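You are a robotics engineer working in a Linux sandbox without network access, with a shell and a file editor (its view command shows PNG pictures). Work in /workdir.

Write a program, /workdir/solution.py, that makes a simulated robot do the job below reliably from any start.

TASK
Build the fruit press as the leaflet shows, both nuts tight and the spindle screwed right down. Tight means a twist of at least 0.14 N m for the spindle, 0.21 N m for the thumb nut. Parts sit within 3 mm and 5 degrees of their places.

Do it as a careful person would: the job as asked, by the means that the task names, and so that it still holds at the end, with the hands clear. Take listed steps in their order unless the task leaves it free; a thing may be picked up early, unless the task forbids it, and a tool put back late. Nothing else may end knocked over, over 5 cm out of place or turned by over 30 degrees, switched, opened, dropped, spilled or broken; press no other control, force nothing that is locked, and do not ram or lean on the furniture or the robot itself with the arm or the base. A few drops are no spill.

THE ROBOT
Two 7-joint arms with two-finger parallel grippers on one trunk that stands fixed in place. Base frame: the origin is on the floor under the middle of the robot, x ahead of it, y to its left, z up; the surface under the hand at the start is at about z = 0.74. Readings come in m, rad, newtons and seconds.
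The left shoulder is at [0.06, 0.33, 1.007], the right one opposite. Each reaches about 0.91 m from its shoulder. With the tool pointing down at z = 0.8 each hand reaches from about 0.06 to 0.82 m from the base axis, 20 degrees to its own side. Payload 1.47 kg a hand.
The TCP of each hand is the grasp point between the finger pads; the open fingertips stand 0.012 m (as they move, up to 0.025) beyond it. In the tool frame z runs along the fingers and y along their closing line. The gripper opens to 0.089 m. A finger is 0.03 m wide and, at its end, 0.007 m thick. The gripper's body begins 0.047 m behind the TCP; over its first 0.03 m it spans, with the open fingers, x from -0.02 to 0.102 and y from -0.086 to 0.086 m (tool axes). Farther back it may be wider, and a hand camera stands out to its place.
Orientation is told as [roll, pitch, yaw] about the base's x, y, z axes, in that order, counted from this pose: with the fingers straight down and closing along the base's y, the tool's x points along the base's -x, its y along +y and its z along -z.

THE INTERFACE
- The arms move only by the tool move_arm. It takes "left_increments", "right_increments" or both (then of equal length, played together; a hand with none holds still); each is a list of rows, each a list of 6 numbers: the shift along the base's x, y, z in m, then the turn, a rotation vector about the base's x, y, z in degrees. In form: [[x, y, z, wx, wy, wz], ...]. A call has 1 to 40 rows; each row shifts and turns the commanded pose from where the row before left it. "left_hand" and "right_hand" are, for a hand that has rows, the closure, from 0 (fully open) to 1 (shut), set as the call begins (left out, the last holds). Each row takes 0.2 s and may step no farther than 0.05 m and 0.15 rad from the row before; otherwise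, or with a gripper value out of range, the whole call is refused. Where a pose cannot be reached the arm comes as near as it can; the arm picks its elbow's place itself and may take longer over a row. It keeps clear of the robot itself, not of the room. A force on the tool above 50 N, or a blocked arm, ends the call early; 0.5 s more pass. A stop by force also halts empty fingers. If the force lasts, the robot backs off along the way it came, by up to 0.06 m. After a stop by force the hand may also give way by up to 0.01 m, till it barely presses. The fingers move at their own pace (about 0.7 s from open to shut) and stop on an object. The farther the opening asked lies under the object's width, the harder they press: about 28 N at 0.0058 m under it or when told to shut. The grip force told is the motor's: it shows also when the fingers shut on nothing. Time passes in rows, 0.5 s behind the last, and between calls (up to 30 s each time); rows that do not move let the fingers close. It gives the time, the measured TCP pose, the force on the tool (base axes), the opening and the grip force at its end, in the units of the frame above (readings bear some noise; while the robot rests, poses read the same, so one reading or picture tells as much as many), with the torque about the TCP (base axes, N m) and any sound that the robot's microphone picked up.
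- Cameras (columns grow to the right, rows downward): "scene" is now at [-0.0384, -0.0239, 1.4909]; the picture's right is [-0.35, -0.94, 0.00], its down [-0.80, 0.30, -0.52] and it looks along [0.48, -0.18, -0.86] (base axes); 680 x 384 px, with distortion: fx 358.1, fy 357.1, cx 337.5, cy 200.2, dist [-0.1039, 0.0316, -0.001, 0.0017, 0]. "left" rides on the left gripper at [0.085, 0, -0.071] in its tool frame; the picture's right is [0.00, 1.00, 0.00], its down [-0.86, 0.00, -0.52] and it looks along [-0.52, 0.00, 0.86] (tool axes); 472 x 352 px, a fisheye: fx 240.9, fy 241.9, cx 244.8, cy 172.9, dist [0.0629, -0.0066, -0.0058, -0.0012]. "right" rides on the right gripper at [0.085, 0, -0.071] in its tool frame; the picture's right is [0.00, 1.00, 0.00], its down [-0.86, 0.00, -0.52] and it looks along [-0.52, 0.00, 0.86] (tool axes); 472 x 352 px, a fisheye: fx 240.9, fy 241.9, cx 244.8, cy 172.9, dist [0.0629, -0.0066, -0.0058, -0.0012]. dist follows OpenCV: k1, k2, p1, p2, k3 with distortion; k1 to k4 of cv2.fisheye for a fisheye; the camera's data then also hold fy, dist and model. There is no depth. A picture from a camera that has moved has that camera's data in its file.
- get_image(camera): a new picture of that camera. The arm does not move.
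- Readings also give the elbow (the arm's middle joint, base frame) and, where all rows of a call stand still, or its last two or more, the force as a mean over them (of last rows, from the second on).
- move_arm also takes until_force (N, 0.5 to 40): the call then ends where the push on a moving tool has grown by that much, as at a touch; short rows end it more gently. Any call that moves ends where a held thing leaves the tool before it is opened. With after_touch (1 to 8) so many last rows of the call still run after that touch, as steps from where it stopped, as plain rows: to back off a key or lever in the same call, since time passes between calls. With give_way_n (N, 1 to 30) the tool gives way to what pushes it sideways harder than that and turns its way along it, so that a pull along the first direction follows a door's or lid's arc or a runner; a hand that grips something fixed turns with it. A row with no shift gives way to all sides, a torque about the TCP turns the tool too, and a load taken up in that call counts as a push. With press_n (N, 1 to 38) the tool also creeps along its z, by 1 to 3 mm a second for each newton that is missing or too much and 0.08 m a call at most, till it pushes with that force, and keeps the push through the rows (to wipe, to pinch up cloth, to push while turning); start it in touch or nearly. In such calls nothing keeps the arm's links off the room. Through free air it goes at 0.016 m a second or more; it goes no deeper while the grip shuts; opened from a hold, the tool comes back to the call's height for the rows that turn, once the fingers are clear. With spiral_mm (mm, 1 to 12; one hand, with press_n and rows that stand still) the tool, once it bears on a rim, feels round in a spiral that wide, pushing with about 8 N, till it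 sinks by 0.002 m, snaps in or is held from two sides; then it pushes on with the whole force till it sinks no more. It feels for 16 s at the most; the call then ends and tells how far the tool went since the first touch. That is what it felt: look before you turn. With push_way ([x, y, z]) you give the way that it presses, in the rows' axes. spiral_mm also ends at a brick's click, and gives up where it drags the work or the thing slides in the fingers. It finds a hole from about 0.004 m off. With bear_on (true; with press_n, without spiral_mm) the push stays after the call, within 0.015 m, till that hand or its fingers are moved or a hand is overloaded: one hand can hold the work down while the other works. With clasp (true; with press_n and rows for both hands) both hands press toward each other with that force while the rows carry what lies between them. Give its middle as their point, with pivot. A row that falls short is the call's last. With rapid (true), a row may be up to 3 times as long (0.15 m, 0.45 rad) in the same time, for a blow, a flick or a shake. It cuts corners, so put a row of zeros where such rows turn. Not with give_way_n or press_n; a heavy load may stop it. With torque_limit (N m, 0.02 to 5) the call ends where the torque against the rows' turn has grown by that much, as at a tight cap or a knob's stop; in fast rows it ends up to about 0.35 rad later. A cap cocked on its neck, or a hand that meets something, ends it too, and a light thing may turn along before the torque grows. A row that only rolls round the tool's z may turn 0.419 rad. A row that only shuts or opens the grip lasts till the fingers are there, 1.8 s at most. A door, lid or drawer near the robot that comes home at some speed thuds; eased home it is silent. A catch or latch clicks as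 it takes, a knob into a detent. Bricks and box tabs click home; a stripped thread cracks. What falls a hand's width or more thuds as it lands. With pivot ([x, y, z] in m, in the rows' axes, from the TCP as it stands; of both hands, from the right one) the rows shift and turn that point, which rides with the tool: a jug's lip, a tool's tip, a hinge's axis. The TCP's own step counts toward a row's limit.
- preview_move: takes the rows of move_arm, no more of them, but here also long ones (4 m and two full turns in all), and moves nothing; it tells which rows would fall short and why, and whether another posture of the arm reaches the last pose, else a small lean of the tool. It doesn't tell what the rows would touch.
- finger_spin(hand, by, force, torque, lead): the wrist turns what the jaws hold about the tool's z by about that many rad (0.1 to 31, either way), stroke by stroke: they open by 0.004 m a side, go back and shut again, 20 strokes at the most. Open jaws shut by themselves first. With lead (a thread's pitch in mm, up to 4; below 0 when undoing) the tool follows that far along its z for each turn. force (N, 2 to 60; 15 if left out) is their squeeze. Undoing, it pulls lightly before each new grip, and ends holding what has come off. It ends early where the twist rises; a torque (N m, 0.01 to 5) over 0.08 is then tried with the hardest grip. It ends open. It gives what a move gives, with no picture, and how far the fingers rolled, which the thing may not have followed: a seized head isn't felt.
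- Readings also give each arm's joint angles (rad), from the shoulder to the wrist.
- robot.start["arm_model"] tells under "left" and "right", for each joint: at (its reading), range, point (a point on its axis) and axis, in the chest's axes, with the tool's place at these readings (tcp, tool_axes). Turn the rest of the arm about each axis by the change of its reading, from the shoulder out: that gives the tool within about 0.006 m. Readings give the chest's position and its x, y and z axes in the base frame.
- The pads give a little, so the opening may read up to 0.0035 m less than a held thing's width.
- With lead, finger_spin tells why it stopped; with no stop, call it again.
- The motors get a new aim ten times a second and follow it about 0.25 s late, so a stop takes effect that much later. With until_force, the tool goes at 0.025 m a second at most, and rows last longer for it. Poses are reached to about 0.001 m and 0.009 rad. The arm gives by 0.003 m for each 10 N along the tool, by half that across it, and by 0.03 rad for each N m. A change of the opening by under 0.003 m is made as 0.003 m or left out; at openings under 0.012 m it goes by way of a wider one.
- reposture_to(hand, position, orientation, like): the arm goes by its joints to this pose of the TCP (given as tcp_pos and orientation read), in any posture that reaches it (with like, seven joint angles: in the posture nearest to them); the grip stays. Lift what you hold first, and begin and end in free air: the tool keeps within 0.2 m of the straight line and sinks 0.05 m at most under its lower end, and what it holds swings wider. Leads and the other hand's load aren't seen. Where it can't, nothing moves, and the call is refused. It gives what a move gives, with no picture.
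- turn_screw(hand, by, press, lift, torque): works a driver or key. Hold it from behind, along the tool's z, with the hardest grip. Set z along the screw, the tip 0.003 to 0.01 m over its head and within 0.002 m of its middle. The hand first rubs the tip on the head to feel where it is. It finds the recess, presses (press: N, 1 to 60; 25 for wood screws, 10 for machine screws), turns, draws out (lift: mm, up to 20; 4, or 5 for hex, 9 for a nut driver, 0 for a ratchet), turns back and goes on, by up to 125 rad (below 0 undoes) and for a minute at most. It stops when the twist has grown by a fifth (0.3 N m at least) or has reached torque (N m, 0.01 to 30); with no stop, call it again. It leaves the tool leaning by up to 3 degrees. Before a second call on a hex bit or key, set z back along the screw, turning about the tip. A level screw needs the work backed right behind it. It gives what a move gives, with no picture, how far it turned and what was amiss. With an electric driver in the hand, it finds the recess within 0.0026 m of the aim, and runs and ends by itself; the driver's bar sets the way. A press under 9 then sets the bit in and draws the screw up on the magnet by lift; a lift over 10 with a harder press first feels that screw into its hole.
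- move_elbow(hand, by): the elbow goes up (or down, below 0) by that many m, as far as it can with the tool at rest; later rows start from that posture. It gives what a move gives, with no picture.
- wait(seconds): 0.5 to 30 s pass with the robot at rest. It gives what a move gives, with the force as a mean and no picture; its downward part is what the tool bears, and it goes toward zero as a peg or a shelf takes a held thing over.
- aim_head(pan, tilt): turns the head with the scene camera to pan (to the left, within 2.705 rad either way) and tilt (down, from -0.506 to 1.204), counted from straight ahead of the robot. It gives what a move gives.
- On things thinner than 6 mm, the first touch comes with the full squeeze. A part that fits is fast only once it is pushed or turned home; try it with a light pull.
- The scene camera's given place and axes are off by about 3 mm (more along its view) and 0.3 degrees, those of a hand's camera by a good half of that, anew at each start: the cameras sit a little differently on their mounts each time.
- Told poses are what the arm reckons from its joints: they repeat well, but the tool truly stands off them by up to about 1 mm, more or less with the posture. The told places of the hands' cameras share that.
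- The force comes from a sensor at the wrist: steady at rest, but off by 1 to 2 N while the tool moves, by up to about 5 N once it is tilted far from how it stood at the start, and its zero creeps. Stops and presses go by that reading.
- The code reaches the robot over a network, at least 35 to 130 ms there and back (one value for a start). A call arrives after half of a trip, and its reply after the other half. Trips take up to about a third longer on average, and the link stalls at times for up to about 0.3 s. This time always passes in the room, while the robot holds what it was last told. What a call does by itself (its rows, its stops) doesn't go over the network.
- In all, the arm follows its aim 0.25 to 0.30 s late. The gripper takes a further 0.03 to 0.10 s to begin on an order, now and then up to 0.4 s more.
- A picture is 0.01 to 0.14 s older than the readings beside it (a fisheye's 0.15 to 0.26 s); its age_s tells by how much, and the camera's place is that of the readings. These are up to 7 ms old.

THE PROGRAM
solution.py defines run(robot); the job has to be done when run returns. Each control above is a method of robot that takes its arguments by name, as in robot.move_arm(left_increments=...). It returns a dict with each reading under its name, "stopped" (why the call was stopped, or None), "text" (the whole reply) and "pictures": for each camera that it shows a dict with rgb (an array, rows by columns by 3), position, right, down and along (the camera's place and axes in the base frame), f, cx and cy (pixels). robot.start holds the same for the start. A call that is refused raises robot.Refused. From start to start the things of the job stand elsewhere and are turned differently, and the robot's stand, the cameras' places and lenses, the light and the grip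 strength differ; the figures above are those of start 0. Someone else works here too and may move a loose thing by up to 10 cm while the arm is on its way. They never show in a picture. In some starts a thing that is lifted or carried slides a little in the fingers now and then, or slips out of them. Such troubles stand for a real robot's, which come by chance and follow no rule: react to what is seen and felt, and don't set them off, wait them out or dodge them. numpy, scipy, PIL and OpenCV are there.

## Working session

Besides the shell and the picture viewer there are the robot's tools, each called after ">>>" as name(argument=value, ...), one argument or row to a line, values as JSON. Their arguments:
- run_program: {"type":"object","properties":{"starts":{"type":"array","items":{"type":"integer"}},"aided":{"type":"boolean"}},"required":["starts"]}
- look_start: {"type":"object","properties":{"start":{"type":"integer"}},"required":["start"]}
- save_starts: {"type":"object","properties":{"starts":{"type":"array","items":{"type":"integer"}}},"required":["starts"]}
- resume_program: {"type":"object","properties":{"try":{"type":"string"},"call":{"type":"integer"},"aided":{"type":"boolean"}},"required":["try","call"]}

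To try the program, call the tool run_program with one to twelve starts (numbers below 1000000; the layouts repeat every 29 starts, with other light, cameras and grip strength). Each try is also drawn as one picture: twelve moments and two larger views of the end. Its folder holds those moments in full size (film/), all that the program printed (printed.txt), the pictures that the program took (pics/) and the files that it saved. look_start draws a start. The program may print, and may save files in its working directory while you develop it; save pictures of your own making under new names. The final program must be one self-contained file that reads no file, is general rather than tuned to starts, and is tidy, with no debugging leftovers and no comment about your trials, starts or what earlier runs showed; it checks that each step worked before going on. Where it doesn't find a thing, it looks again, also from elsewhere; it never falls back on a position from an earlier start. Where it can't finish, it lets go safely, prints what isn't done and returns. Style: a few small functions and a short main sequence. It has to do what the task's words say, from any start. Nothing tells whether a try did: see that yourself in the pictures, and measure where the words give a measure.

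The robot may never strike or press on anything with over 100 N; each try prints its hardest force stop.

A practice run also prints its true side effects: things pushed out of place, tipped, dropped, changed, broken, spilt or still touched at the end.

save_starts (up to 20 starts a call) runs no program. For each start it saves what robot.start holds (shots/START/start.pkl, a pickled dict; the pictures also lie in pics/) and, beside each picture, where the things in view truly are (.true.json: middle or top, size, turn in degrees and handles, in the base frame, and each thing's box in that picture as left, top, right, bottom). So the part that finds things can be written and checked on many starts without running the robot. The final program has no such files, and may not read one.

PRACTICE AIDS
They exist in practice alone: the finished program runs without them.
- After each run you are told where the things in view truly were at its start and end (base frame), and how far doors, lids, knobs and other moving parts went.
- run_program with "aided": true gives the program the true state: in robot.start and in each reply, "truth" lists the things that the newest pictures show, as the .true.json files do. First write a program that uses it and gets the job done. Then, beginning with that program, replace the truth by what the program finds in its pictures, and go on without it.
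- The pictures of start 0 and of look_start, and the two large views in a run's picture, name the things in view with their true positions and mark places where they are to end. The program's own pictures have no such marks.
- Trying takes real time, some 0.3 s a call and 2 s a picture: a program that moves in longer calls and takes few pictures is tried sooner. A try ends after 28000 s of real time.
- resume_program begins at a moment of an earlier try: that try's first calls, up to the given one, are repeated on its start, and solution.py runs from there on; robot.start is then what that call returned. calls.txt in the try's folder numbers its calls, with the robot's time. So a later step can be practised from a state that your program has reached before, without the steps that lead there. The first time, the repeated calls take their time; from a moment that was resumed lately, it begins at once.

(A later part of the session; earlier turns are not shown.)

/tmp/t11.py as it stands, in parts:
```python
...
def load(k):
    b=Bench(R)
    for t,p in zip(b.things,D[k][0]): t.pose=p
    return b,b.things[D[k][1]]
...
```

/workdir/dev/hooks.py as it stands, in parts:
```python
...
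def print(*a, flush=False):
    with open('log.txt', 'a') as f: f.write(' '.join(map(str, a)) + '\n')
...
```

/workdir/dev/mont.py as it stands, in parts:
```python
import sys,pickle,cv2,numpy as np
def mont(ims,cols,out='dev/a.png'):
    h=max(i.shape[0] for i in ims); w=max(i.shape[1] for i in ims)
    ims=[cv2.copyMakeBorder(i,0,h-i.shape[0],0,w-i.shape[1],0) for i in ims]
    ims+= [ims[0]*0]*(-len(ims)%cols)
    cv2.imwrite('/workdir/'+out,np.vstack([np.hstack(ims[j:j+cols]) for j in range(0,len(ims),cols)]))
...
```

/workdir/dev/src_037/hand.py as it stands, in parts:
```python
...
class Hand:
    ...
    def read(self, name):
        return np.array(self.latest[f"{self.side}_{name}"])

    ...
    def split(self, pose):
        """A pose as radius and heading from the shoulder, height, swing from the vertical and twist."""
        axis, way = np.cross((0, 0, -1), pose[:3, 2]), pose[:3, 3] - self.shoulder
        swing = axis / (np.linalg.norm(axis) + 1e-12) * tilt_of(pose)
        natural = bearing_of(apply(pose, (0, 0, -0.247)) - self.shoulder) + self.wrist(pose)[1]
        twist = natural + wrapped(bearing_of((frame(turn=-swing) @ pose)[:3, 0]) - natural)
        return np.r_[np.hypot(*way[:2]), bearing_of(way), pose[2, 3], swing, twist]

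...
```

>>> run_program(
  starts=[112,113,114,115,116,117,118,119,120,121,122,123],
)

```text
start 112: the program ran to its end; ended at 1623 s after 754 calls; force stops 0; side effects: none; picture: runs/037_start112/film.png
truly, at the start (base frame, m): stave middle [0.472, 0.124, 0.801], turned -73.0 degrees; stave middle [0.551, 0.113, 0.801], turned -73.0 degrees; stave middle [0.502, 0.026, 0.801], turned -73.0 degrees; stave middle [0.571, 0.048, 0.801], turned -73.0 degrees; stave middle [0.531, 0.178, 0.801], turned -73.0 degrees; stave middle [0.492, 0.059, 0.801], turned -73.0 degrees; stave middle [0.581, 0.015, 0.801], turned -73.0 degrees; stave middle [0.512, -0.006, 0.801], turned -73.0 degrees; stave middle [0.541, 0.145, 0.801], turned -73.0 degrees; stave middle [0.462, 0.156, 0.801], turned -73.0 degrees; stave middle [0.561, 0.08, 0.801], turned -73.0 degrees; stave middle [0.482, 0.091, 0.801], turned -73.0 degrees; black hoop middle [0.326, 0.166, 0.749], turned -77.0 degrees; red top hoop middle [0.461, -0.357, 0.75], turned 42.0 degrees; pressing plate middle [0.434, -0.623, 0.761], turned -165.0 degrees; pressing block middle [0.626, -0.557, 0.806], turned -52.0 degrees
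truly, at the end (base frame, m): stave middle [0.387, -0.122, 0.829], turned 30.0 degrees; stave middle [0.443, -0.123, 0.829], turned 150.0 degrees; stave middle [0.388, -0.218, 0.829], turned 149.0 degrees; stave middle [0.463, -0.143, 0.829], turned 120.0 degrees; stave middle [0.415, -0.115, 0.829], turned 0.0 degrees; stave middle [0.367, -0.197, 0.829], turned 121.0 degrees; stave middle [0.415, -0.225, 0.829], turned 0.0 degrees; stave middle [0.36, -0.17, 0.829], turned -91.0 degrees; stave middle [0.47, -0.17, 0.829], turned -90.0 degrees; stave middle [0.443, -0.218, 0.829], turned -149.0 degrees; stave middle [0.463, -0.197, 0.829], turned -120.0 degrees; stave middle [0.367, -0.143, 0.829], turned 59.0 degrees; black hoop middle [0.415, -0.169, 0.799], turned 0.0 degrees; red top hoop middle [0.415, -0.17, 0.877], turned -1.0 degrees; pressing plate middle [0.415, -0.17, 0.795], turned -90.0 degrees; pressing block middle [0.415, -0.17, 0.854], turned -5.0 degrees

start 113: the program ran to its end; ended at 3329 s after 1210 calls; force stops 0; side effects: none; picture: runs/037_start113/film.png
truly, at the start (base frame, m): stave middle [0.533, 0.025, 0.801], turned -88.0 degrees; stave middle [0.606, -0.006, 0.801], turned -88.0 degrees; stave middle [0.536, -0.077, 0.801], turned -88.0 degrees; stave middle [0.608, -0.074, 0.801], turned -88.0 degrees; stave middle [0.604, 0.062, 0.801], turned -88.0 degrees; stave middle [0.535, -0.043, 0.801], turned -88.0 degrees; stave middle [0.609, -0.108, 0.801], turned -88.0 degrees; stave middle [0.537, -0.111, 0.801], turned -88.0 degrees; stave middle [0.605, 0.028, 0.801], turned -88.0 degrees; stave middle [0.532, 0.059, 0.801], turned -88.0 degrees; stave middle [0.607, -0.04, 0.801], turned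 -88.0 degrees; stave middle [0.534, -0.009, 0.801], turned -88.0 degrees; black hoop middle [0.379, 0.001, 0.749], turned -75.0 degrees; red top hoop middle [0.503, -0.49, 0.75], turned 112.0 degrees; pressing plate middle [0.501, -0.721, 0.761], turned 120.0 degrees; pressing block middle [0.66, -0.527, 0.806], turned -175.0 degrees
truly, at the end (base frame, m): stave middle [0.518, -0.27, 0.829], turned -90.0 degrees; stave middle [0.492, -0.222, 0.829], turned 148.0 degrees; stave middle [0.513, -0.242, 0.829], turned 121.0 degrees; stave middle [0.41, -0.27, 0.829], turned 89.0 degrees; stave middle [0.465, -0.215, 0.829], turned 0.0 degrees; stave middle [0.417, -0.242, 0.829], turned -120.0 degrees; stave middle [0.513, -0.297, 0.829], turned -120.0 degrees; stave middle [0.418, -0.298, 0.829], turned -61.0 degrees; stave middle [0.438, -0.317, 0.829], turned 149.0 degrees; stave middle [0.465, -0.325, 0.829], turned 0.0 degrees; stave middle [0.437, -0.223, 0.829], turned 30.0 degrees; stave middle [0.493, -0.317, 0.829], turned -149.0 degrees; black hoop middle [0.464, -0.27, 0.799], turned 179.0 degrees; red top hoop middle [0.465, -0.27, 0.877], turned 179.0 degrees; pressing plate middle [0.466, -0.269, 0.795], turned 179.0 degrees; pressing block middle [0.466, -0.269, 0.854], turned -147.0 degrees
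stave: it has slipped out of the fingers
stave: it has slipped out of the fingers
stave: it has slipped out of the fingers
stave: the grip has failed
stave: it is lost
stave: it has slipped out of the fingers
thumb nut: the grip has failed
spindle: it has slipped out of the fingers

start 114: the program ran to its end; ended at 1657 s after 771 calls; force stops 0; side effects: none; picture: runs/037_start114/film.png
truly, at the start (base frame, m): stave middle [0.484, 0.008, 0.801], turned -92.0 degrees; stave middle [0.555, -0.029, 0.801], turned -92.0 degrees; stave middle [0.48, -0.094, 0.801], turned -92.0 degrees; stave middle [0.552, -0.097, 0.801], turned -92.0 degrees; stave middle [0.558, 0.039, 0.801], turned -92.0 degrees; stave middle [0.481, -0.06, 0.801], turned -92.0 degrees; stave middle [0.55, -0.131, 0.801], turned -92.0 degrees; stave middle [0.479, -0.128, 0.801], turned -92.0 degrees; stave middle [0.556, 0.005, 0.801], turned -92.0 degrees; stave middle [0.486, 0.042, 0.801], turned -92.0 degrees; stave middle [0.553, -0.063, 0.801], turned -92.0 degrees; stave middle [0.483, -0.026, 0.801], turned -92.0 degrees; black hoop middle [0.324, -0.01, 0.749], turned -77.0 degrees; red top hoop middle [0.53, -0.528, 0.75], turned -23.0 degrees; pressing plate middle [0.26, -0.794, 0.761], turned 50.0 degrees; pressing block middle [0.361, -0.689, 0.806], turned -174.0 degrees
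truly, at the end (base frame, m): stave middle [0.463, -0.242, 0.829], turned 120.0 degrees; stave middle [0.443, -0.222, 0.829], turned 150.0 degrees; stave middle [0.368, -0.297, 0.829], turned 120.0 degrees; stave middle [0.388, -0.222, 0.829], turned -149.0 degrees; stave middle [0.415, -0.215, 0.829], turned 0.0 degrees; stave middle [0.361, -0.27, 0.829], turned 91.0 degrees; stave middle [0.463, -0.297, 0.829], turned -120.0 degrees; stave middle [0.388, -0.317, 0.829], turned 149.0 degrees; stave middle [0.47, -0.27, 0.829], turned -90.0 degrees; stave middle [0.415, -0.322, 0.829], turned 0.0 degrees; stave middle [0.442, -0.317, 0.829], turned -149.0 degrees; stave middle [0.368, -0.243, 0.829], turned 60.0 degrees; black hoop middle [0.416, -0.269, 0.799], turned 179.0 degrees; red top hoop middle [0.417, -0.271, 0.877], turned 0.0 degrees; pressing block middle [0.416, -0.27, 0.854], turned -112.0 degrees; crossbar middle [0.416, -0.269, 0.932], turned 90.0 degrees

start 115: the program ran to its end; ended at 2056 s after 903 calls; force stops 0; side effects: none; picture: runs/037_start115/film.png
truly, at the start (base frame, m): stave middle [0.478, 0.1, 0.801], turned -98.0 degrees; stave middle [0.544, 0.056, 0.801], turned -98.0 degrees; stave middle [0.463, -0.001, 0.801], turned -98.0 degrees; stave middle [0.534, -0.012, 0.801], turned -98.0 degrees; stave middle [0.554, 0.123, 0.801], turned -98.0 degrees; stave middle [0.468, 0.032, 0.801], turned -98.0 degrees; stave middle [0.53, -0.045, 0.801], turned -98.0 degrees; stave middle [0.458, -0.035, 0.801], turned -98.0 degrees; stave middle [0.549, 0.089, 0.801], turned -98.0 degrees; stave middle [0.483, 0.133, 0.801], turned -98.0 degrees; stave middle [0.539, 0.022, 0.801], turned -98.0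 degrees; stave middle [0.473, 0.066, 0.801], turned -98.0 degrees; black hoop middle [0.333, 0.069, 0.749], turned -99.0 degrees; red top hoop middle [0.521, -0.445, 0.75], turned 83.0 degrees; pressing plate middle [0.346, -0.648, 0.761], turned 32.0 degrees; pressing block middle [0.471, -0.657, 0.806], turned 91.0 degrees
truly, at the end (base frame, m): stave middle [0.462, -0.192, 0.829], turned 120.0 degrees; stave middle [0.443, -0.172, 0.829], turned 150.0 degrees; stave middle [0.367, -0.247, 0.829], turned 121.0 degrees; stave middle [0.442, -0.267, 0.829], turned -150.0 degrees; stave middle [0.415, -0.165, 0.829], turned 0.0 degrees; stave middle [0.36, -0.22, 0.829], turned 91.0 degrees; stave middle [0.387, -0.171, 0.829], turned -150.0 degrees; stave middle [0.388, -0.267, 0.829], turned 149.0 degrees; stave middle [0.47, -0.22, 0.829], turned -91.0 degrees; stave middle [0.415, -0.272, 0.829], turned 0.0 degrees; stave middle [0.463, -0.247, 0.829], turned 60.0 degrees; stave middle [0.367, -0.192, 0.829], turned 60.0 degrees; black hoop middle [0.415, -0.219, 0.799], turned -179.0 degrees; red top hoop middle [0.415, -0.218, 0.877], turned -179.0 degrees; pressing plate middle [0.414, -0.219, 0.795], turned 91.0 degrees; pressing block middle [0.414, -0.219, 0.854], turned 151.0 degrees
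stave: it is not where it was
crossbar: it is not where it was
thumb nut: it is not as it was left
spindle: it is not where it was

start 116: the program ran to its end; ended at 1650 s after 785 calls; force stops 0; side effects: none; picture: runs/037_start116/film.png
truly, at the start (base frame, m): stave middle [0.476, 0.187, 0.801], turned -78.0 degrees; stave middle [0.554, 0.168, 0.801], turned -78.0 degrees; stave middle [0.497, 0.087, 0.801], turned -78.0 degrees; stave middle [0.568, 0.102, 0.801], turned -78.0 degrees; stave middle [0.54, 0.235, 0.801], turned -78.0 degrees; stave middle [0.49, 0.12, 0.801], turned -78.0 degrees; stave middle [0.574, 0.068, 0.801], turned -78.0 degrees; stave middle [0.504, 0.054, 0.801], turned -78.0 degrees; stave middle [0.547, 0.201, 0.801], turned -78.0 degrees; stave middle [0.469, 0.22, 0.801], turned -78.0 degrees; stave middle [0.561, 0.135, 0.801], turned -78.0 degrees; stave middle [0.483, 0.154, 0.801], turned -78.0 degrees; black hoop middle [0.301, 0.11, 0.749], turned -82.0 degrees; red top hoop middle [0.476, -0.402, 0.75], turned -84.0 degrees; pressing plate middle [0.332, -0.646, 0.761], turned -139.0 degrees; pressing block middle [0.476, -0.551, 0.806], turned 106.0 degrees
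truly, at the end (base frame, m): stave middle [0.463, -0.092, 0.829], turned 120.0 degrees; stave middle [0.463, -0.147, 0.829], turned -120.0 degrees; stave middle [0.368, -0.147, 0.829], turned -60.0 degrees; stave middle [0.47, -0.12, 0.829], turned -91.0 degrees; stave middle [0.387, -0.072, 0.829], turned 30.0 degrees; stave middle [0.388, -0.167, 0.829], turned -30.0 degrees; stave middle [0.415, -0.175, 0.829], turned 0.0 degrees; stave middle [0.36, -0.12, 0.829], turned -90.0 degrees; stave middle [0.368, -0.092, 0.829], turned -120.0 degrees; stave middle [0.415, -0.065, 0.829], turned 0.0 degrees; stave middle [0.443, -0.072, 0.829], turned 150.0 degrees; stave middle [0.443, -0.168, 0.829], turned -151.0 degrees; black hoop middle [0.416, -0.12, 0.799], turned 1.0 degrees; red top hoop middle [0.415, -0.12, 0.877], turned -1.0 degrees; pressing plate middle [0.416, -0.12, 0.795], turned -65.0 degrees; pressing block middle [0.416, -0.12, 0.854], turned 166.0 degrees

start 117: the program ran to its end; ended at 1746 s after 800 calls; force stops 0; side effects: none; picture: runs/037_start117/film.png
truly, at the start (base frame, m): stave middle [0.481, 0.161, 0.801], turned -76.0 degrees; stave middle [0.559, 0.146, 0.801], turned -76.0 degrees; stave middle [0.506, 0.062, 0.801], turned -76.0 degrees; stave middle [0.576, 0.08, 0.801], turned -76.0 degrees; stave middle [0.542, 0.212, 0.801], turned -76.0 degrees; stave middle [0.498, 0.095, 0.801], turned -76.0 degrees; stave middle [0.584, 0.047, 0.801], turned -76.0 degrees; stave middle [0.514, 0.029, 0.801], turned -76.0 degrees; stave middle [0.551, 0.179, 0.801], turned -76.0 degrees; stave middle [0.473, 0.194, 0.801], turned -76.0 degrees; stave middle [0.567, 0.113, 0.801], turned -76.0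 degrees; stave middle [0.489, 0.128, 0.801], turned -76.0 degrees; black hoop middle [0.308, 0.156, 0.749], turned -83.0 degrees; red top hoop middle [0.451, -0.412, 0.75], turned 11.0 degrees; pressing plate middle [0.393, -0.628, 0.761], turned 90.0 degrees; pressing block middle [0.53, -0.594, 0.806], turned 22.0 degrees
truly, at the end (base frame, m): stave middle [0.463, -0.143, 0.829], turned 120.0 degrees; stave middle [0.462, -0.197, 0.829], turned -120.0 degrees; stave middle [0.367, -0.198, 0.829], turned -59.0 degrees; stave middle [0.47, -0.17, 0.829], turned -90.0 degrees; stave middle [0.367, -0.143, 0.829], turned -120.0 degrees; stave middle [0.388, -0.218, 0.829], turned -31.0 degrees; stave middle [0.415, -0.225, 0.829], turned -1.0 degrees; stave middle [0.36, -0.17, 0.829], turned -89.0 degrees; stave middle [0.388, -0.123, 0.829], turned -150.0 degrees; stave middle [0.415, -0.115, 0.829], turned 0.0 degrees; stave middle [0.442, -0.123, 0.829], turned 150.0 degrees; stave middle [0.443, -0.218, 0.829], turned -150.0 degrees; black hoop middle [0.415, -0.169, 0.799], turned 179.0 degrees; red top hoop middle [0.416, -0.17, 0.877], turned 0.0 degrees; pressing plate middle [0.416, -0.171, 0.795], turned 165.0 degrees; pressing block middle [0.416, -0.171, 0.854], turned 84.0 degrees

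start 118: the program ran to its end; ended at 1729 s after 789 calls; force stops 0; side effects: none; picture: runs/037_start118/film.png
truly, at the start (base frame, m): stave middle [0.554, 0.143, 0.801], turned -84.0 degrees; stave middle [0.629, 0.117, 0.801], turned -84.0 degrees; stave middle [0.564, 0.042, 0.801], turned -84.0 degrees; stave middle [0.636, 0.049, 0.801], turned -84.0 degrees; stave middle [0.622, 0.184, 0.801], turned -84.0 degrees; stave middle [0.561, 0.075, 0.801], turned -84.0 degrees; stave middle [0.64, 0.015, 0.801], turned -84.0 degrees; stave middle [0.568, 0.008, 0.801], turned -84.0 degrees; stave middle [0.626, 0.15, 0.801], turned -84.0 degrees; stave middle [0.551, 0.177, 0.801], turned -84.0 degrees; stave middle [0.633, 0.083, 0.801], turned -84.0 degrees; stave middle [0.558, 0.109, 0.801], turned -84.0 degrees; black hoop middle [0.355, 0.218, 0.749], turned -123.0 degrees; red top hoop middle [0.529, -0.385, 0.75], turned -89.0 degrees; pressing plate middle [0.525, -0.627, 0.761], turned -38.0 degrees; pressing block middle [0.306, -0.527, 0.806], turned -169.0 degrees
truly, at the end (base frame, m): stave middle [0.417, -0.092, 0.829], turned -121.0 degrees; stave middle [0.438, -0.168, 0.829], turned -29.0 degrees; stave middle [0.512, -0.092, 0.829], turned 120.0 degrees; stave middle [0.438, -0.072, 0.829], turned 30.0 degrees; stave middle [0.492, -0.168, 0.829], turned -149.0 degrees; stave middle [0.465, -0.175, 0.829], turned 0.0 degrees; stave middle [0.418, -0.147, 0.829], turned -60.0 degrees; stave middle [0.41, -0.12, 0.829], turned -90.0 degrees; stave middle [0.465, -0.065, 0.829], turned 0.0 degrees; stave middle [0.513, -0.147, 0.829], turned -120.0 degrees; black hoop middle [0.466, -0.12, 0.799],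 turned 0.0 degrees; red top hoop middle [0.465, -0.122, 0.877], turned 0.0 degrees; pressing block middle [0.466, -0.12, 0.854], turned -94.0 degrees; crossbar middle [0.465, -0.12, 0.932], turned 90.0 degrees; spindle middle [0.465, -0.12, 0.956], turned 166.0 degrees; thumb nut middle [0.465, -0.02, 0.949], turned -48.0 degrees

start 119: the program ran to its end; ended at 1768 s after 831 calls; force stops 0; side effects: none; picture: runs/037_start119/film.png
truly, at the start (base frame, m): stave middle [0.58, 0.183, 0.801], turned -105.0 degrees; stave middle [0.64, 0.132, 0.801], turned -105.0 degrees; stave middle [0.553, 0.085, 0.801], turned -105.0 degrees; stave middle [0.623, 0.066, 0.801], turned -105.0 degrees; stave middle [0.658, 0.197, 0.801], turned -105.0 degrees; stave middle [0.562, 0.118, 0.801], turned -105.0 degrees; stave middle [0.614, 0.033, 0.801], turned -105.0 degrees; stave middle [0.544, 0.052, 0.801], turned -105.0 degrees; stave middle [0.649, 0.165, 0.801], turned -105.0 degrees; stave middle [0.589, 0.216, 0.801], turned -105.0 degrees; stave middle [0.632, 0.099, 0.801], turned -105.0 degrees; stave middle [0.571, 0.151, 0.801], turned -105.0 degrees; black hoop middle [0.393, 0.116, 0.749], turned -75.0 degrees; red top hoop middle [0.609, -0.37, 0.75], turned 133.0 degrees; pressing plate middle [0.385, -0.529, 0.761], turned 82.0 degrees; pressing block middle [0.66, -0.64, 0.806], turned 135.0 degrees
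truly, at the end (base frame, m): stave middle [0.542, -0.218, 0.829], turned -150.0 degrees; stave middle [0.467, -0.198, 0.829], turned 120.0 degrees; stave middle [0.563, -0.143, 0.829], turned 120.0 degrees; stave middle [0.488, -0.122, 0.829], turned 30.0 degrees; stave middle [0.542, -0.123, 0.829], turned 150.0 degrees; stave middle [0.515, -0.115, 0.829], turned 0.0 degrees; stave middle [0.515, -0.225, 0.829], turned 0.0 degrees; stave middle [0.468, -0.143, 0.829], turned 60.0 degrees; stave middle [0.461, -0.17, 0.829], turned 90.0 degrees; stave middle [0.488, -0.218, 0.829], turned 150.0 degrees; stave middle [0.563, -0.198, 0.829], turned -120.0 degrees; black hoop middle [0.516, -0.17, 0.799], turned -180.0 degrees; red top hoop middle [0.516, -0.17, 0.877], turned -180.0 degrees; pressing plate middle [0.516, -0.17, 0.795], turned 127.0 degrees; pressing block middle [0.516, -0.17, 0.854], turned 180.0 degrees; crossbar middle [0.516, -0.17, 0.932], turned -90.0 degrees

start 120: the program ran to its end; ended at 1681 s after 787 calls; force stops 0; side effects: none; picture: runs/037_start120/film.png
truly, at the start (base frame, m): stave middle [0.501, 0.054, 0.801], turned -96.0 degrees; stave middle [0.569, 0.013, 0.801], turned -96.0 degrees; stave middle [0.49, -0.047, 0.801], turned -96.0 degrees; stave middle [0.562, -0.055, 0.801], turned -96.0 degrees; stave middle [0.576, 0.08, 0.801], turned -96.0 degrees; stave middle [0.494, -0.013, 0.801], turned -96.0 degrees; stave middle [0.558, -0.089, 0.801], turned -96.0 degrees; stave middle [0.487, -0.081, 0.801], turned -96.0 degrees; stave middle [0.573, 0.046, 0.801], turned -96.0 degrees; stave middle [0.505, 0.088, 0.801], turned -96.0 degrees; stave middle [0.565, -0.021, 0.801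], turned -96.0 degrees; stave middle [0.498, 0.02, 0.801], turned -96.0 degrees; black hoop middle [0.315, 0.037, 0.749], turned -66.0 degrees; red top hoop middle [0.486, -0.499, 0.75], turned -96.0 degrees; pressing plate middle [0.242, -0.799, 0.761], turned -30.0 degrees; pressing block middle [0.371, -0.646, 0.806], turned 156.0 degrees
truly, at the end (base frame, m): stave middle [0.462, -0.242, 0.829], turned 121.0 degrees; stave middle [0.443, -0.223, 0.829], turned 148.0 degrees; stave middle [0.368, -0.297, 0.829], turned 120.0 degrees; stave middle [0.388, -0.223, 0.829], turned -150.0 degrees; stave middle [0.415, -0.215, 0.829], turned -1.0 degrees; stave middle [0.361, -0.27, 0.829], turned 89.0 degrees; stave middle [0.464, -0.298, 0.829], turned -119.0 degrees; stave middle [0.388, -0.318, 0.829], turned 151.0 degrees; stave middle [0.469, -0.27, 0.829], turned -90.0 degrees; stave middle [0.415, -0.325, 0.829], turned 0.0 degrees; stave middle [0.442, -0.318, 0.829], turned -150.0 degrees; stave middle [0.368, -0.243, 0.829], turned 60.0 degrees; black hoop middle [0.414, -0.271, 0.799], turned 0.0 degrees; red top hoop middle [0.417, -0.27, 0.877], turned 0.0 degrees; pressing block middle [0.415, -0.27, 0.854], turned -144.0 degrees; crossbar middle [0.416, -0.27, 0.932], turned -90.0 degrees

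start 121: the program ran to its end; ended at 2087 s after 1110 calls; force stops 0; side effects: tq nut1 on the floor; picture: runs/037_start121/film.png
truly, at the start (base frame, m): stave middle [0.554, 0.164, 0.801], turned -105.0 degrees; stave middle [0.615, 0.113, 0.801], turned -105.0 degrees; stave middle [0.527, 0.066, 0.801], turned -105.0 degrees; stave middle [0.597, 0.047, 0.801], turned -105.0 degrees; stave middle [0.632, 0.178, 0.801], turned -105.0 degrees; stave middle [0.536, 0.099, 0.801], turned -105.0 degrees; stave middle [0.588, 0.014, 0.801], turned -105.0 degrees; stave middle [0.518, 0.033, 0.801], turned -105.0 degrees; stave middle [0.623, 0.146, 0.801], turned -105.0 degrees; stave middle [0.563, 0.197, 0.801], turned -105.0 degrees; stave middle [0.606, 0.08, 0.801], turned -105.0 degrees; stave middle [0.545, 0.132, 0.801], turned -105.0 degrees; black hoop middle [0.392, 0.107, 0.749], turned -91.0 degrees; red top hoop middle [0.507, -0.334, 0.75], turned -170.0 degrees; pressing plate middle [0.394, -0.68, 0.761], turned 129.0 degrees; pressing block middle [0.482, -0.503, 0.806], turned -90.0 degrees
truly, at the end (base frame, m): stave middle [0.437, -0.072, 0.829], turned 32.0 degrees; stave middle [0.514, -0.148, 0.829], turned 60.0 degrees; stave middle [0.418, -0.147, 0.829], turned 120.0 degrees; stave middle [0.52, -0.12, 0.829], turned -90.0 degrees; stave middle [0.465, -0.175, 0.829], turned 180.0 degrees; stave middle [0.412, -0.12, 0.829], turned 90.0 degrees; stave middle [0.465, -0.065, 0.829], turned 1.0 degrees; stave middle [0.438, -0.168, 0.829], turned -30.0 degrees; stave middle [0.513, -0.093, 0.829], turned -60.0 degrees; stave middle [0.493, -0.072, 0.829], turned 150.0 degrees; stave middle [0.493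, -0.168, 0.829], turned 31.0 degrees; stave middle [0.418, -0.093, 0.829], turned 59.0 degrees; black hoop middle [0.466, -0.121, 0.799], turned 180.0 degrees; red top hoop middle [0.467, -0.12, 0.877], turned -180.0 degrees; pressing plate middle [0.465, -0.12, 0.795], turned -156.0 degrees; pressing block middle [0.466, -0.12, 0.854], turned -47.0 degrees
crossbar: it has slipped out of the fingers
thumb nut: it has slipped out of the fingers
thumb nut: it is lost
thumb nut: it is lost
thumb nut: it is lost
thumb nut: it is lost
thumb nut: it is lost
thumb nut: it is lost
Stopped at the step 'second thumb nut': it is lost. Not done: second thumb nut, spindle.

start 122: the program ran to its end; ended at 2409 s after 979 calls; force stops 0; side effects: none; picture: runs/037_start122/film.png
truly, at the start (base frame, m): stave middle [0.499, 0.04, 0.801], turned -89.0 degrees; stave middle [0.571, 0.007, 0.801], turned -89.0 degrees; stave middle [0.501, -0.062, 0.801], turned -89.0 degrees; stave middle [0.573, -0.061, 0.801], turned -89.0 degrees; stave middle [0.57, 0.075, 0.801], turned -89.0 degrees; stave middle [0.5, -0.028, 0.801], turned -89.0 degrees; stave middle [0.573, -0.095, 0.801], turned -89.0 degrees; stave middle [0.501, -0.096, 0.801], turned -89.0 degrees; stave middle [0.571, 0.041, 0.801], turned -89.0 degrees; stave middle [0.498, 0.074, 0.801], turned -89.0 degrees; stave middle [0.572, -0.027, 0.801], turned -89.0 degrees; stave middle [0.5, 0.006, 0.801], turned -89.0 degrees; black hoop middle [0.378, 0.028, 0.749], turned -93.0 degrees; red top hoop middle [0.498, -0.502, 0.75], turned -86.0 degrees; pressing plate middle [0.454, -0.764, 0.761], turned -168.0 degrees; pressing block middle [0.313, -0.615, 0.806], turned 40.0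 degrees
truly, at the end (base frame, m): 
plate: it has slipped out of the fingers
stave: it has slipped out of the fingers
stave: it is not where it was
stave: the grip has failed
stave: it is not where it was
stave: it is not where it was
spindle: it is not where it was

start 123: the program ran to its end; ended at 1624 s after 771 calls; force stops 0; side effects: none; picture: runs/037_start123/film.png
truly, at the start (base frame, m): stave middle [0.437, 0.208, 0.801], turned -97.0 degrees; stave middle [0.504, 0.165, 0.801], turned -97.0 degrees; stave middle [0.424, 0.107, 0.801], turned -97.0 degrees; stave middle [0.495, 0.098, 0.801], turned -97.0 degrees; stave middle [0.513, 0.233, 0.801], turned -97.0 degrees; stave middle [0.428, 0.141, 0.801], turned -97.0 degrees; stave middle [0.491, 0.064, 0.801], turned -97.0 degrees; stave middle [0.42, 0.073, 0.801], turned -97.0 degrees; stave middle [0.508, 0.199, 0.801], turned -97.0 degrees; stave middle [0.441, 0.242, 0.801], turned -97.0 degrees; stave middle [0.5, 0.132, 0.801], turned -97.0 degrees; stave middle [0.433, 0.174, 0.801], turned -97.0 degrees; black hoop middle [0.285, 0.143, 0.749], turned 95.0 degrees; red top hoop middle [0.571, -0.358, 0.75], turned -12.0 degrees; pressing plate middle [0.503, -0.588, 0.761], turned -102.0 degrees; pressing block middle [0.213, -0.575, 0.806], turned 177.0 degrees
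truly, at the end (base frame, m): stave middle [0.47, -0.12, 0.829], turned -90.0 degrees; stave middle [0.442, -0.072, 0.829], turned 149.0 degrees; stave middle [0.387, -0.167, 0.829], turned 150.0 degrees; stave middle [0.388, -0.072, 0.829], turned -151.0 degrees; stave middle [0.415, -0.175, 0.829], turned -180.0 degrees; stave middle [0.368, -0.147, 0.829], turned 120.0 degrees; stave middle [0.463, -0.147, 0.829], turned -121.0 degrees; stave middle [0.367, -0.092, 0.829], turned -121.0 degrees; stave middle [0.463, -0.093, 0.829], turned -60.0 degrees; stave middle [0.415, -0.065, 0.829], turned 0.0 degrees; stave middle [0.442, -0.168, 0.829], turned -150.0 degrees; stave middle [0.36, -0.12, 0.829], turned 90.0 degrees; black hoop middle [0.415, -0.121, 0.799], turned -180.0 degrees; red top hoop middle [0.416, -0.121, 0.877], turned 0.0 degrees; pressing plate middle [0.415, -0.121, 0.795], turned -43.0 degrees; pressing block middle [0.416, -0.12, 0.854], turned -94.0 degrees
```

```bash
cd /workdir; ls runs/037_start112 runs/037_start112/film; python - <<'E'
import glob,cv2,numpy as np
ims=[]
for d in sorted(glob.glob('runs/037_*')):
    p=sorted(glob.glob(d+'/pics/*_right.png'),key=lambda f:int(f.split('/')[-1].split('_')[0]))
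    f=sorted(glob.glob(d+'/film/*.png'))[-1]
    im=cv2.imread(f); print(d,im.shape,f,p[-1])
    h=cv2.imread(p[-1])
    cv2.putText(h,d[-3:],(4,18),0,.6,(0,255,255),2); ims.append(cv2.resize(h,(354,264)))
cv2.imwrite('dev/a.png',np.vstack([np.hstack(ims[i:i+4]) for i in range(0,12,4)]))
E
```

```text
runs/037_start112:
calls.txt
film
film.png
pics
printed.txt
solution.py

runs/037_start112/film:
00_0s.png
01_34s.png
02_120s.png
03_171s.png
04_243s.png
05_342s.png
06_532s.png
07_731s.png
08_910s.png
09_1124s.png
10_1420s.png
11_1623s.png
runs/037_start112 (400, 640, 3) runs/037_start112/film/11_1623s.png runs/037_start112/pics/811_right.png
runs/037_start113 (400, 640, 3) runs/037_start113/film/11_3329s.png runs/037_start113/pics/1273_right.png
runs/037_start114 (400, 640, 3) runs/037_start114/film/11_1657s.png runs/037_start114/pics/828_right.png
runs/037_start115 (400, 640, 3) runs/037_start115/film/11_2056s.png runs/037_start115/pics/964_right.png
runs/037_start116 (400, 640, 3) runs/037_start116/film/11_1650s.png runs/037_start116/pics/842_right.png
runs/037_start117 (400, 640, 3) runs/037_start117/film/11_1746s.png runs/037_start117/pics/857_right.png
runs/037_start118 (400, 640, 3) runs/037_start118/film/11_1729s.png runs/037_start118/pics/846_right.png
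runs/037_start119 (400, 640, 3) runs/037_start119/film/11_1768s.png runs/037_start119/pics/889_right.png
runs/037_start120 (400, 640, 3) runs/037_start120/film/11_1681s.png runs/037_start120/pics/844_right.png
runs/037_start121 (400, 640, 3) runs/037_start121/film/11_2087s.png runs/037_start121/pics/1171_right.png
runs/037_start122 (400, 640, 3) runs/037_start122/film/11_2409s.png runs/037_start122/pics/1043_right.png
runs/037_start123 (400, 640, 3) runs/037_start123/film/11_1624s.png runs/037_start123/pics/825_right.png
```

View /workdir/dev/a.png

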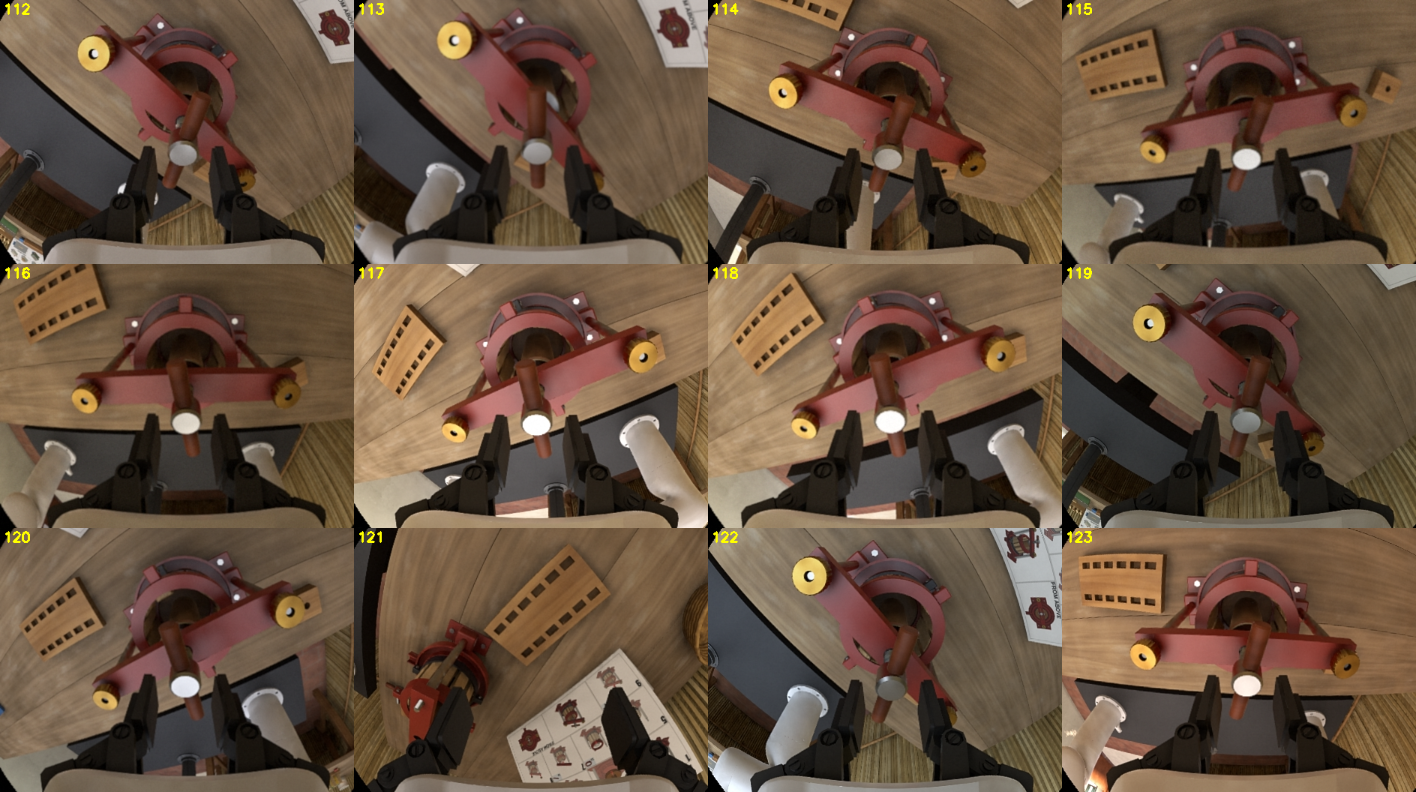

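View /workdir/runs/037_start122/film.png

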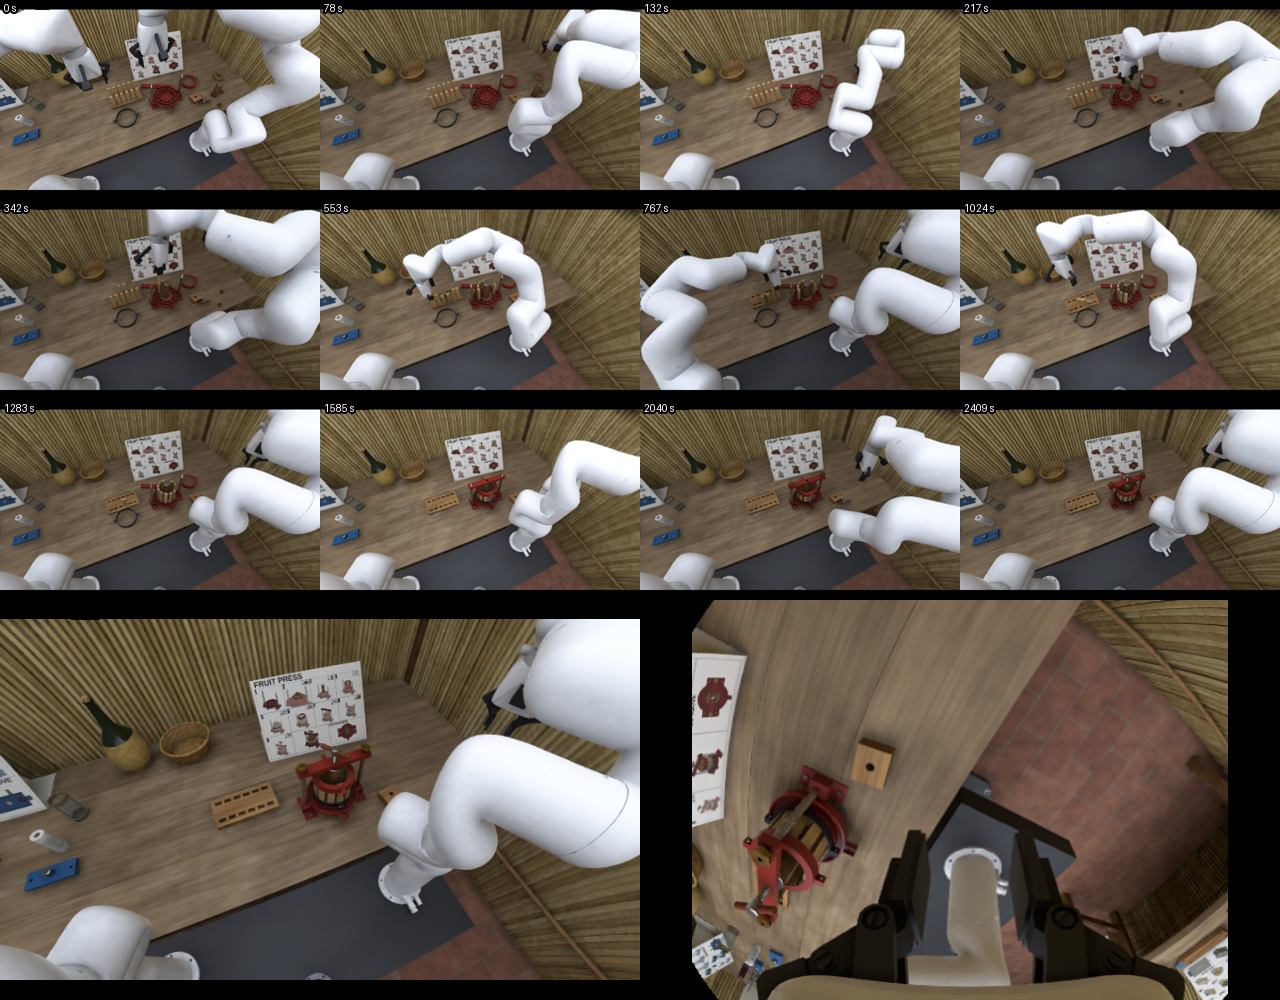

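```bash
cd /workdir; cat > dev/lean.py <<'E'
import sys,glob,pickle,os,numpy as np,re
np.set_printoptions(precision=1,suppress=True,linewidth=200)
first=True
for d in sorted(sum((glob.glob(f'/workdir/runs/{r}_*') for r in sys.argv[1:]),[])):
    if not os.path.exists(d+'/state_survey.pkl'): continue
    b=pickle.load(open(d+'/state_survey.pkl','rb'))['poses'][1][:2,3]
    b=np.round((b-(0.415,-0.12))/0.05)*0.05+(0.415,-0.12)
    marks={m[2]:int(m[1]) for m in re.finditer(r'(\d+) +\d+s SAVED (\w+)',open(d+'/log.txt').read())}
    hist={}
    for n in sorted(int(x[:-4]) for x in os.listdir(d+'/v')):
        for t in pickle.load(open(f'{d}/v/{n}.pkl','rb'))['truth'] or []:
            if first and t['name']=='stave': print(t); first=False
            c=np.array(t['centre'])
            if t['name']=='stave' and abs(c[2]-0.829)<0.004 and abs(np.linalg.norm(c[:2]-b)-0.055)<0.008:
                a=int(round(np.degrees(np.arctan2(*(c[:2]-b)[::-1]))/30))%12*30
                u=np.array([np.cos(np.radians(a)),np.sin(np.radians(a))])
                hist.setdefault(a,[]).append((n,(c[:2]-b)@u*1000-55,(c[:2]-b)@(-u[1],u[0])*1000,t.get('tilt')))
    for a,h in sorted(hist.items()):
        if np.hypot(*h[-1][1:3])>1.4:
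            ch=[h[0]]+[y for x,y in zip(h,h[1:]) if np.hypot(x[1]-y[1],x[2]-y[2])>0.6]
            print(d[-11:],a,[(n,round(float(r),1),round(float(t),1),tl) for n,r,t,tl in ch+h[-1:]],{k:marks.get(k) for k in ('staves','black_hoop','red_hoop')})
E
python dev/lean.py 030 032 033
```

```text
{'name': 'stave', 'centre': [0.476, 0.187, 0.801], 'size': [0.022, 0.012, 0.11], 'yaw': -78.0, 'tilt': 0, 'foot_top_z': [0.746, 0.856]}
/030_start8 0 [(129, -0.0, -0.0, 0), (494, -3.0, 1.0, 3), (759, -3.0, 1.0, 3)] {'staves': 464, 'black_hoop': 494, 'red_hoop': 521}
032_start59 0 [(136, -0.0, -0.0, 0), (498, -3.0, -0.0, 3), (527, -2.0, -0.0, 2), (802, -2.0, -0.0, 2)] {'staves': 467, 'black_hoop': 498, 'red_hoop': 527}
032_start62 0 [(123, -0.0, 0.0, 0), (463, -2.0, 0.0, 3), (761, -2.0, 0.0, 3)] {'staves': 434, 'black_hoop': 463, 'red_hoop': 494}
032_start62 180 [(377, -0.0, 0.0, 0), (494, -2.0, 0.0, 2), (761, -2.0, 0.0, 2)] {'staves': 434, 'black_hoop': 463, 'red_hoop': 494}
032_start69 180 [(406, -0.0, 0.0, 0), (494, -3.0, 0.0, 3), (774, -3.0, 0.0, 3)] {'staves': 461, 'black_hoop': 494, 'red_hoop': 524}
033_start74 180 [(375, -0.0, 0.0, 0), (476, -1.0, -1.0, 0), (781, -1.0, -1.0, 0)] {'staves': 432, 'black_hoop': 476, 'red_hoop': 508}
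033_start81 240 [(418, 0.1, 0.6, 0), (479, -0.8, 0.1, 0), (511, -1.7, -0.4, 2), (515, -2.2, 0.5, 2), (1004, -2.2, 0.5, 2)] {'staves': 418, 'black_hoop': 447, 'red_hoop': 479}
```

View /workdir/runs/037_start121/film.png

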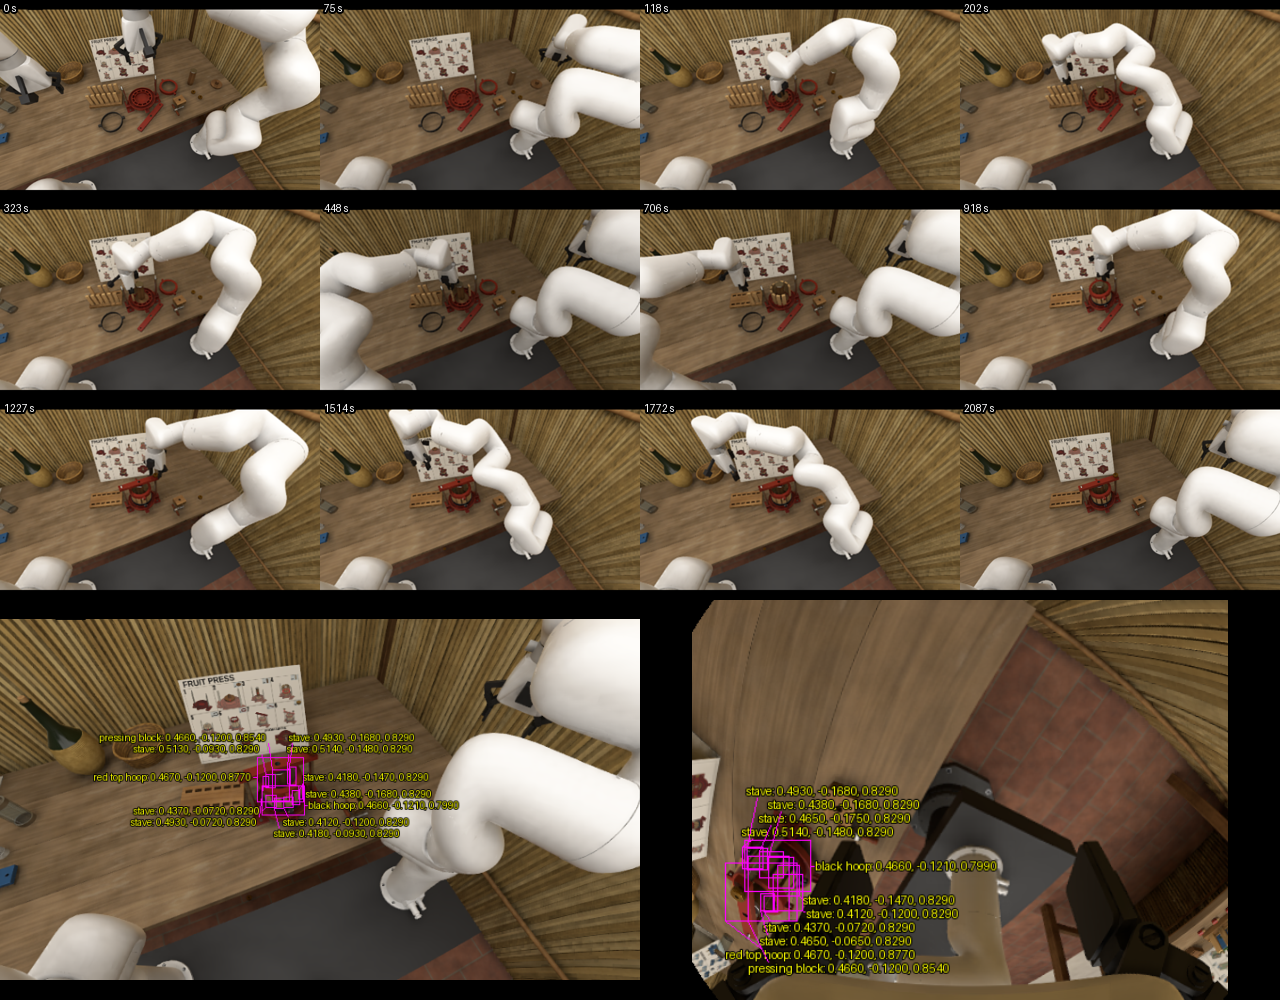

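```bash
cd /workdir; for r in 030_start8 032_start59 032_start62 032_start69; do echo == $r; sed -n '/PLAN black hoop/,/SAVED red_hoop/p' runs/$r/log.txt | grep -v "found\|hover\|anchor" | cut -c1-150; done; echo; grep -h "PLAN black hoop base" runs/03[023]_*/log.txt | cut -c48- | awk '{print $2,$3,$4,$5}' | sort | uniq -c
```

```text
== 030_start8
 466   750s PLAN black hoop base [ 0.  0. 50.] r x82 z2 lean10 c0.3 tw-137/-16 st0.43
 474   762s gripped 1.06 14.00 [-0.4 -0.6  0.5]
 481   776s in hand black hoop 0.67 foot [-1.3  -1.08 -0.14] [-0.4  -1.    0.38] TRUE [ 0.14  1.99 -2.37] tilt 1/1.0
 489   788s mouth [-0.16  0.   -8.49] [-0.23 -0.17 -0.4 ] [-0.4  0.2 -1.8]
 490   795s touch [ 0.54 -0.2   1.51] [-0.7 -0.1  0. ] 14.00 0.12
 494   798s sits black hoop 0.73 [ 0.05 -0.11  0.82] [-0.47 -0.33 -0.69]
 494   798s SAVED black_hoop
 496   802s PLAN red hoop base [  0.   0. 126.] r x-49 z9 lean0 c0.0 tw-30/35 st0.54
 504   815s gripped 0.69 18.10 [-1.1  0.1 -0.2]
 511   825s in hand red hoop 0.45 foot [-1.48 -1.16  0.49] [-0.38  0.13 -1.94] TRUE [ 1.97  0.8  -0.65] tilt 1/0.4
 516   835s mouth [-0.54 -0.82 -8.23] [-0.18  0.27  0.05] [-0.7  0.3 -2.8]
 517   837s touch [-0.04 -0.62  1.27] [-0.5  0.2 -2.5] 18.10 0.86
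 521   841s sits red hoop 0.66 [ 0.24 -2.08 -0.31] [-0.01  0.08  0.23]
 521   841s SAVED red_hoop
== 032_start59
 473   796s PLAN black hoop base [ 0.  0. 50.] r x82 z2 lean10 c0.3 tw-137/-19 st0.37
 479   813s gripped 1.04 13.90 [-0.3 -0.3 -0.9]
 486   823s in hand black hoop 0.79 foot [-0.97 -0.84  2.28] [0.04 0.18 0.51] TRUE [-1.3   1.31 -2.57] tilt 0/0.5
 493   842s mouth [ 0.63  0.25 -7.96] [-0.02 -0.02 -0.  ] [-0.1 -0.7 -1.8]
 494   849s touch [1.23 0.65 2.04] [ 0.3 -0.9  0.4] 13.90 0.03
 498   853s sits black hoop 0.73 [-1.7   0.03 -0.78] [-0.08 -1.03 -0.68]
 498   853s SAVED black_hoop
 500   856s PLAN red hoop base [  0.   0. 126.] r x-28 z9 lean0 c0.0 tw47/-3 st0.28
 507   874s gripped 0.76 18.50 [-0.1 -0.4  0. ]
 514   882s in hand red hoop 0.51 foot [-1.09  0.04 -6.23] [ 1.32 -1.52  0.74] TRUE [2.36 1.32 1.11] tilt 1/2.0
 522   897s mouth [-0.41  0.25 -8.23] [-0.13  0.1  -0.03] [-0.7 -0.6 -2.7]
 523   899s touch [0.89 0.55 1.67] [-0.7 -0.3 -2.1] 18.00 7.46
 527   902s sits red hoop 0.78 [ 0.37 -0.51 -0.11] [-0.12 -0.18  1.06]
 527   902s SAVED red_hoop
== 032_start62
 436   732s PLAN black hoop base [ 0.  0. 50.] r x82 z1 lean5 c0.1 tw-108/-7 st0.33
 442   749s gripped 0.75 14.00 [-0.8  0.   0.6]
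 449   758s in hand black hoop 0.85 foot [1.7  0.1  1.51] [-0.26 -0.17 -0.1 ] TRUE [-1.42 -0.12 -2.92] tilt 0/0.3
 458   778s mouth [-0.02  0.14 -8.25] [ 0.03 -0.07  0.06] [-0.6  0.3 -1.2]
 459   784s touch [0.38 0.14 1.35] [-0.5  0.1  0.5] 14.00 -0.40
 463   788s sits black hoop 0.68 [-0.8   0.1  -0.22] [-0.1  -1.22 -0.17]
 463   788s SAVED black_hoop
 465   790s PLAN red hoop base [  0.   0. 126.] r x-28 z9 lean0 c0.0 tw-40/29 st0.34
 473   808s gripped 1.09 18.50 [-1.   0.4  0.2]
 480   817s in hand red hoop 0.64 foot [ 1.74  1.38 -0.26] [-0.28 -0.13  0.91] TRUE [-1.21 -0.81  0.76] tilt 1/0.7
 489   831s mouth [ 0.74 -0.36 -7.24] [-0.13  0.04  0.02] [-0.5  0.1 -1.9]
 490   833s touch [ 1.64 -0.46  0.26] [-0.6  0.1 -2.2] 17.90 0.82
 494   836s sits red hoop 0.66 [ 1.4   0.93 -0.33] [-0.16  0.14 -0.64]
 494   836s SAVED red_hoop
== 032_start69
 463   836s PLAN black hoop base [ 0.  0. 50.] r x82 z2 lean10 c0.3 tw30/-17 st0.59
 472   854s gripped 0.76 13.90 [ 0.7  0.6 -0.2]
 479   865s in hand black hoop 0.67 foot [-1.53 -0.68 -0.06] [ 0.35 -0.11  0.38] TRUE [2.59 0.82 0.58] tilt 1/0.4
 489   886s mouth [ 0.15  0.64 -8.19] [-0.16 -0.03  0.18] [ 0.4  0.4 -1.9]
 490   893s touch [ 0.15  0.54 -0.29] [-0.3  0.4  0.4] 13.90 -0.41
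 494   896s sits black hoop 0.69 [ 1.24 -0.42 -1.31] [-0.21 -1.09 -0.04]
 494   896s SAVED black_hoop
 496   899s PLAN red hoop base [  0.   0. 126.] r x-28 z9 lean0 c0.0 tw41/1 st0.38
 503   916s gripped 0.71 18.40 [1.  0.3 0.1]
 510   924s in hand red hoop 0.44 foot [-0.79 -0.65 -0.51] [-1.11 -0.03 -1.58] TRUE [1.06 0.24 0.8 ] tilt 0/0.8
 519   940s mouth [ 0.34 -0.3  -7.8 ] [-0.31 -0.03  0.32] [ 0.4  0.4 -2.6]
 520   942s touch [ 0.84 -0.   -1.5 ] [0.2 0.4 2.4] 18.40 -0.02
 524   945s sits red hoop 0.74 [ 0.24 -1.65 -0.27] [-0.17 -0.16  0.67]
 524   945s SAVED red_hoop

      4 x82 z1 lean15 c0.7
      5 x82 z1 lean5 c0.1
     30 x82 z2 lean10 c0.3
```

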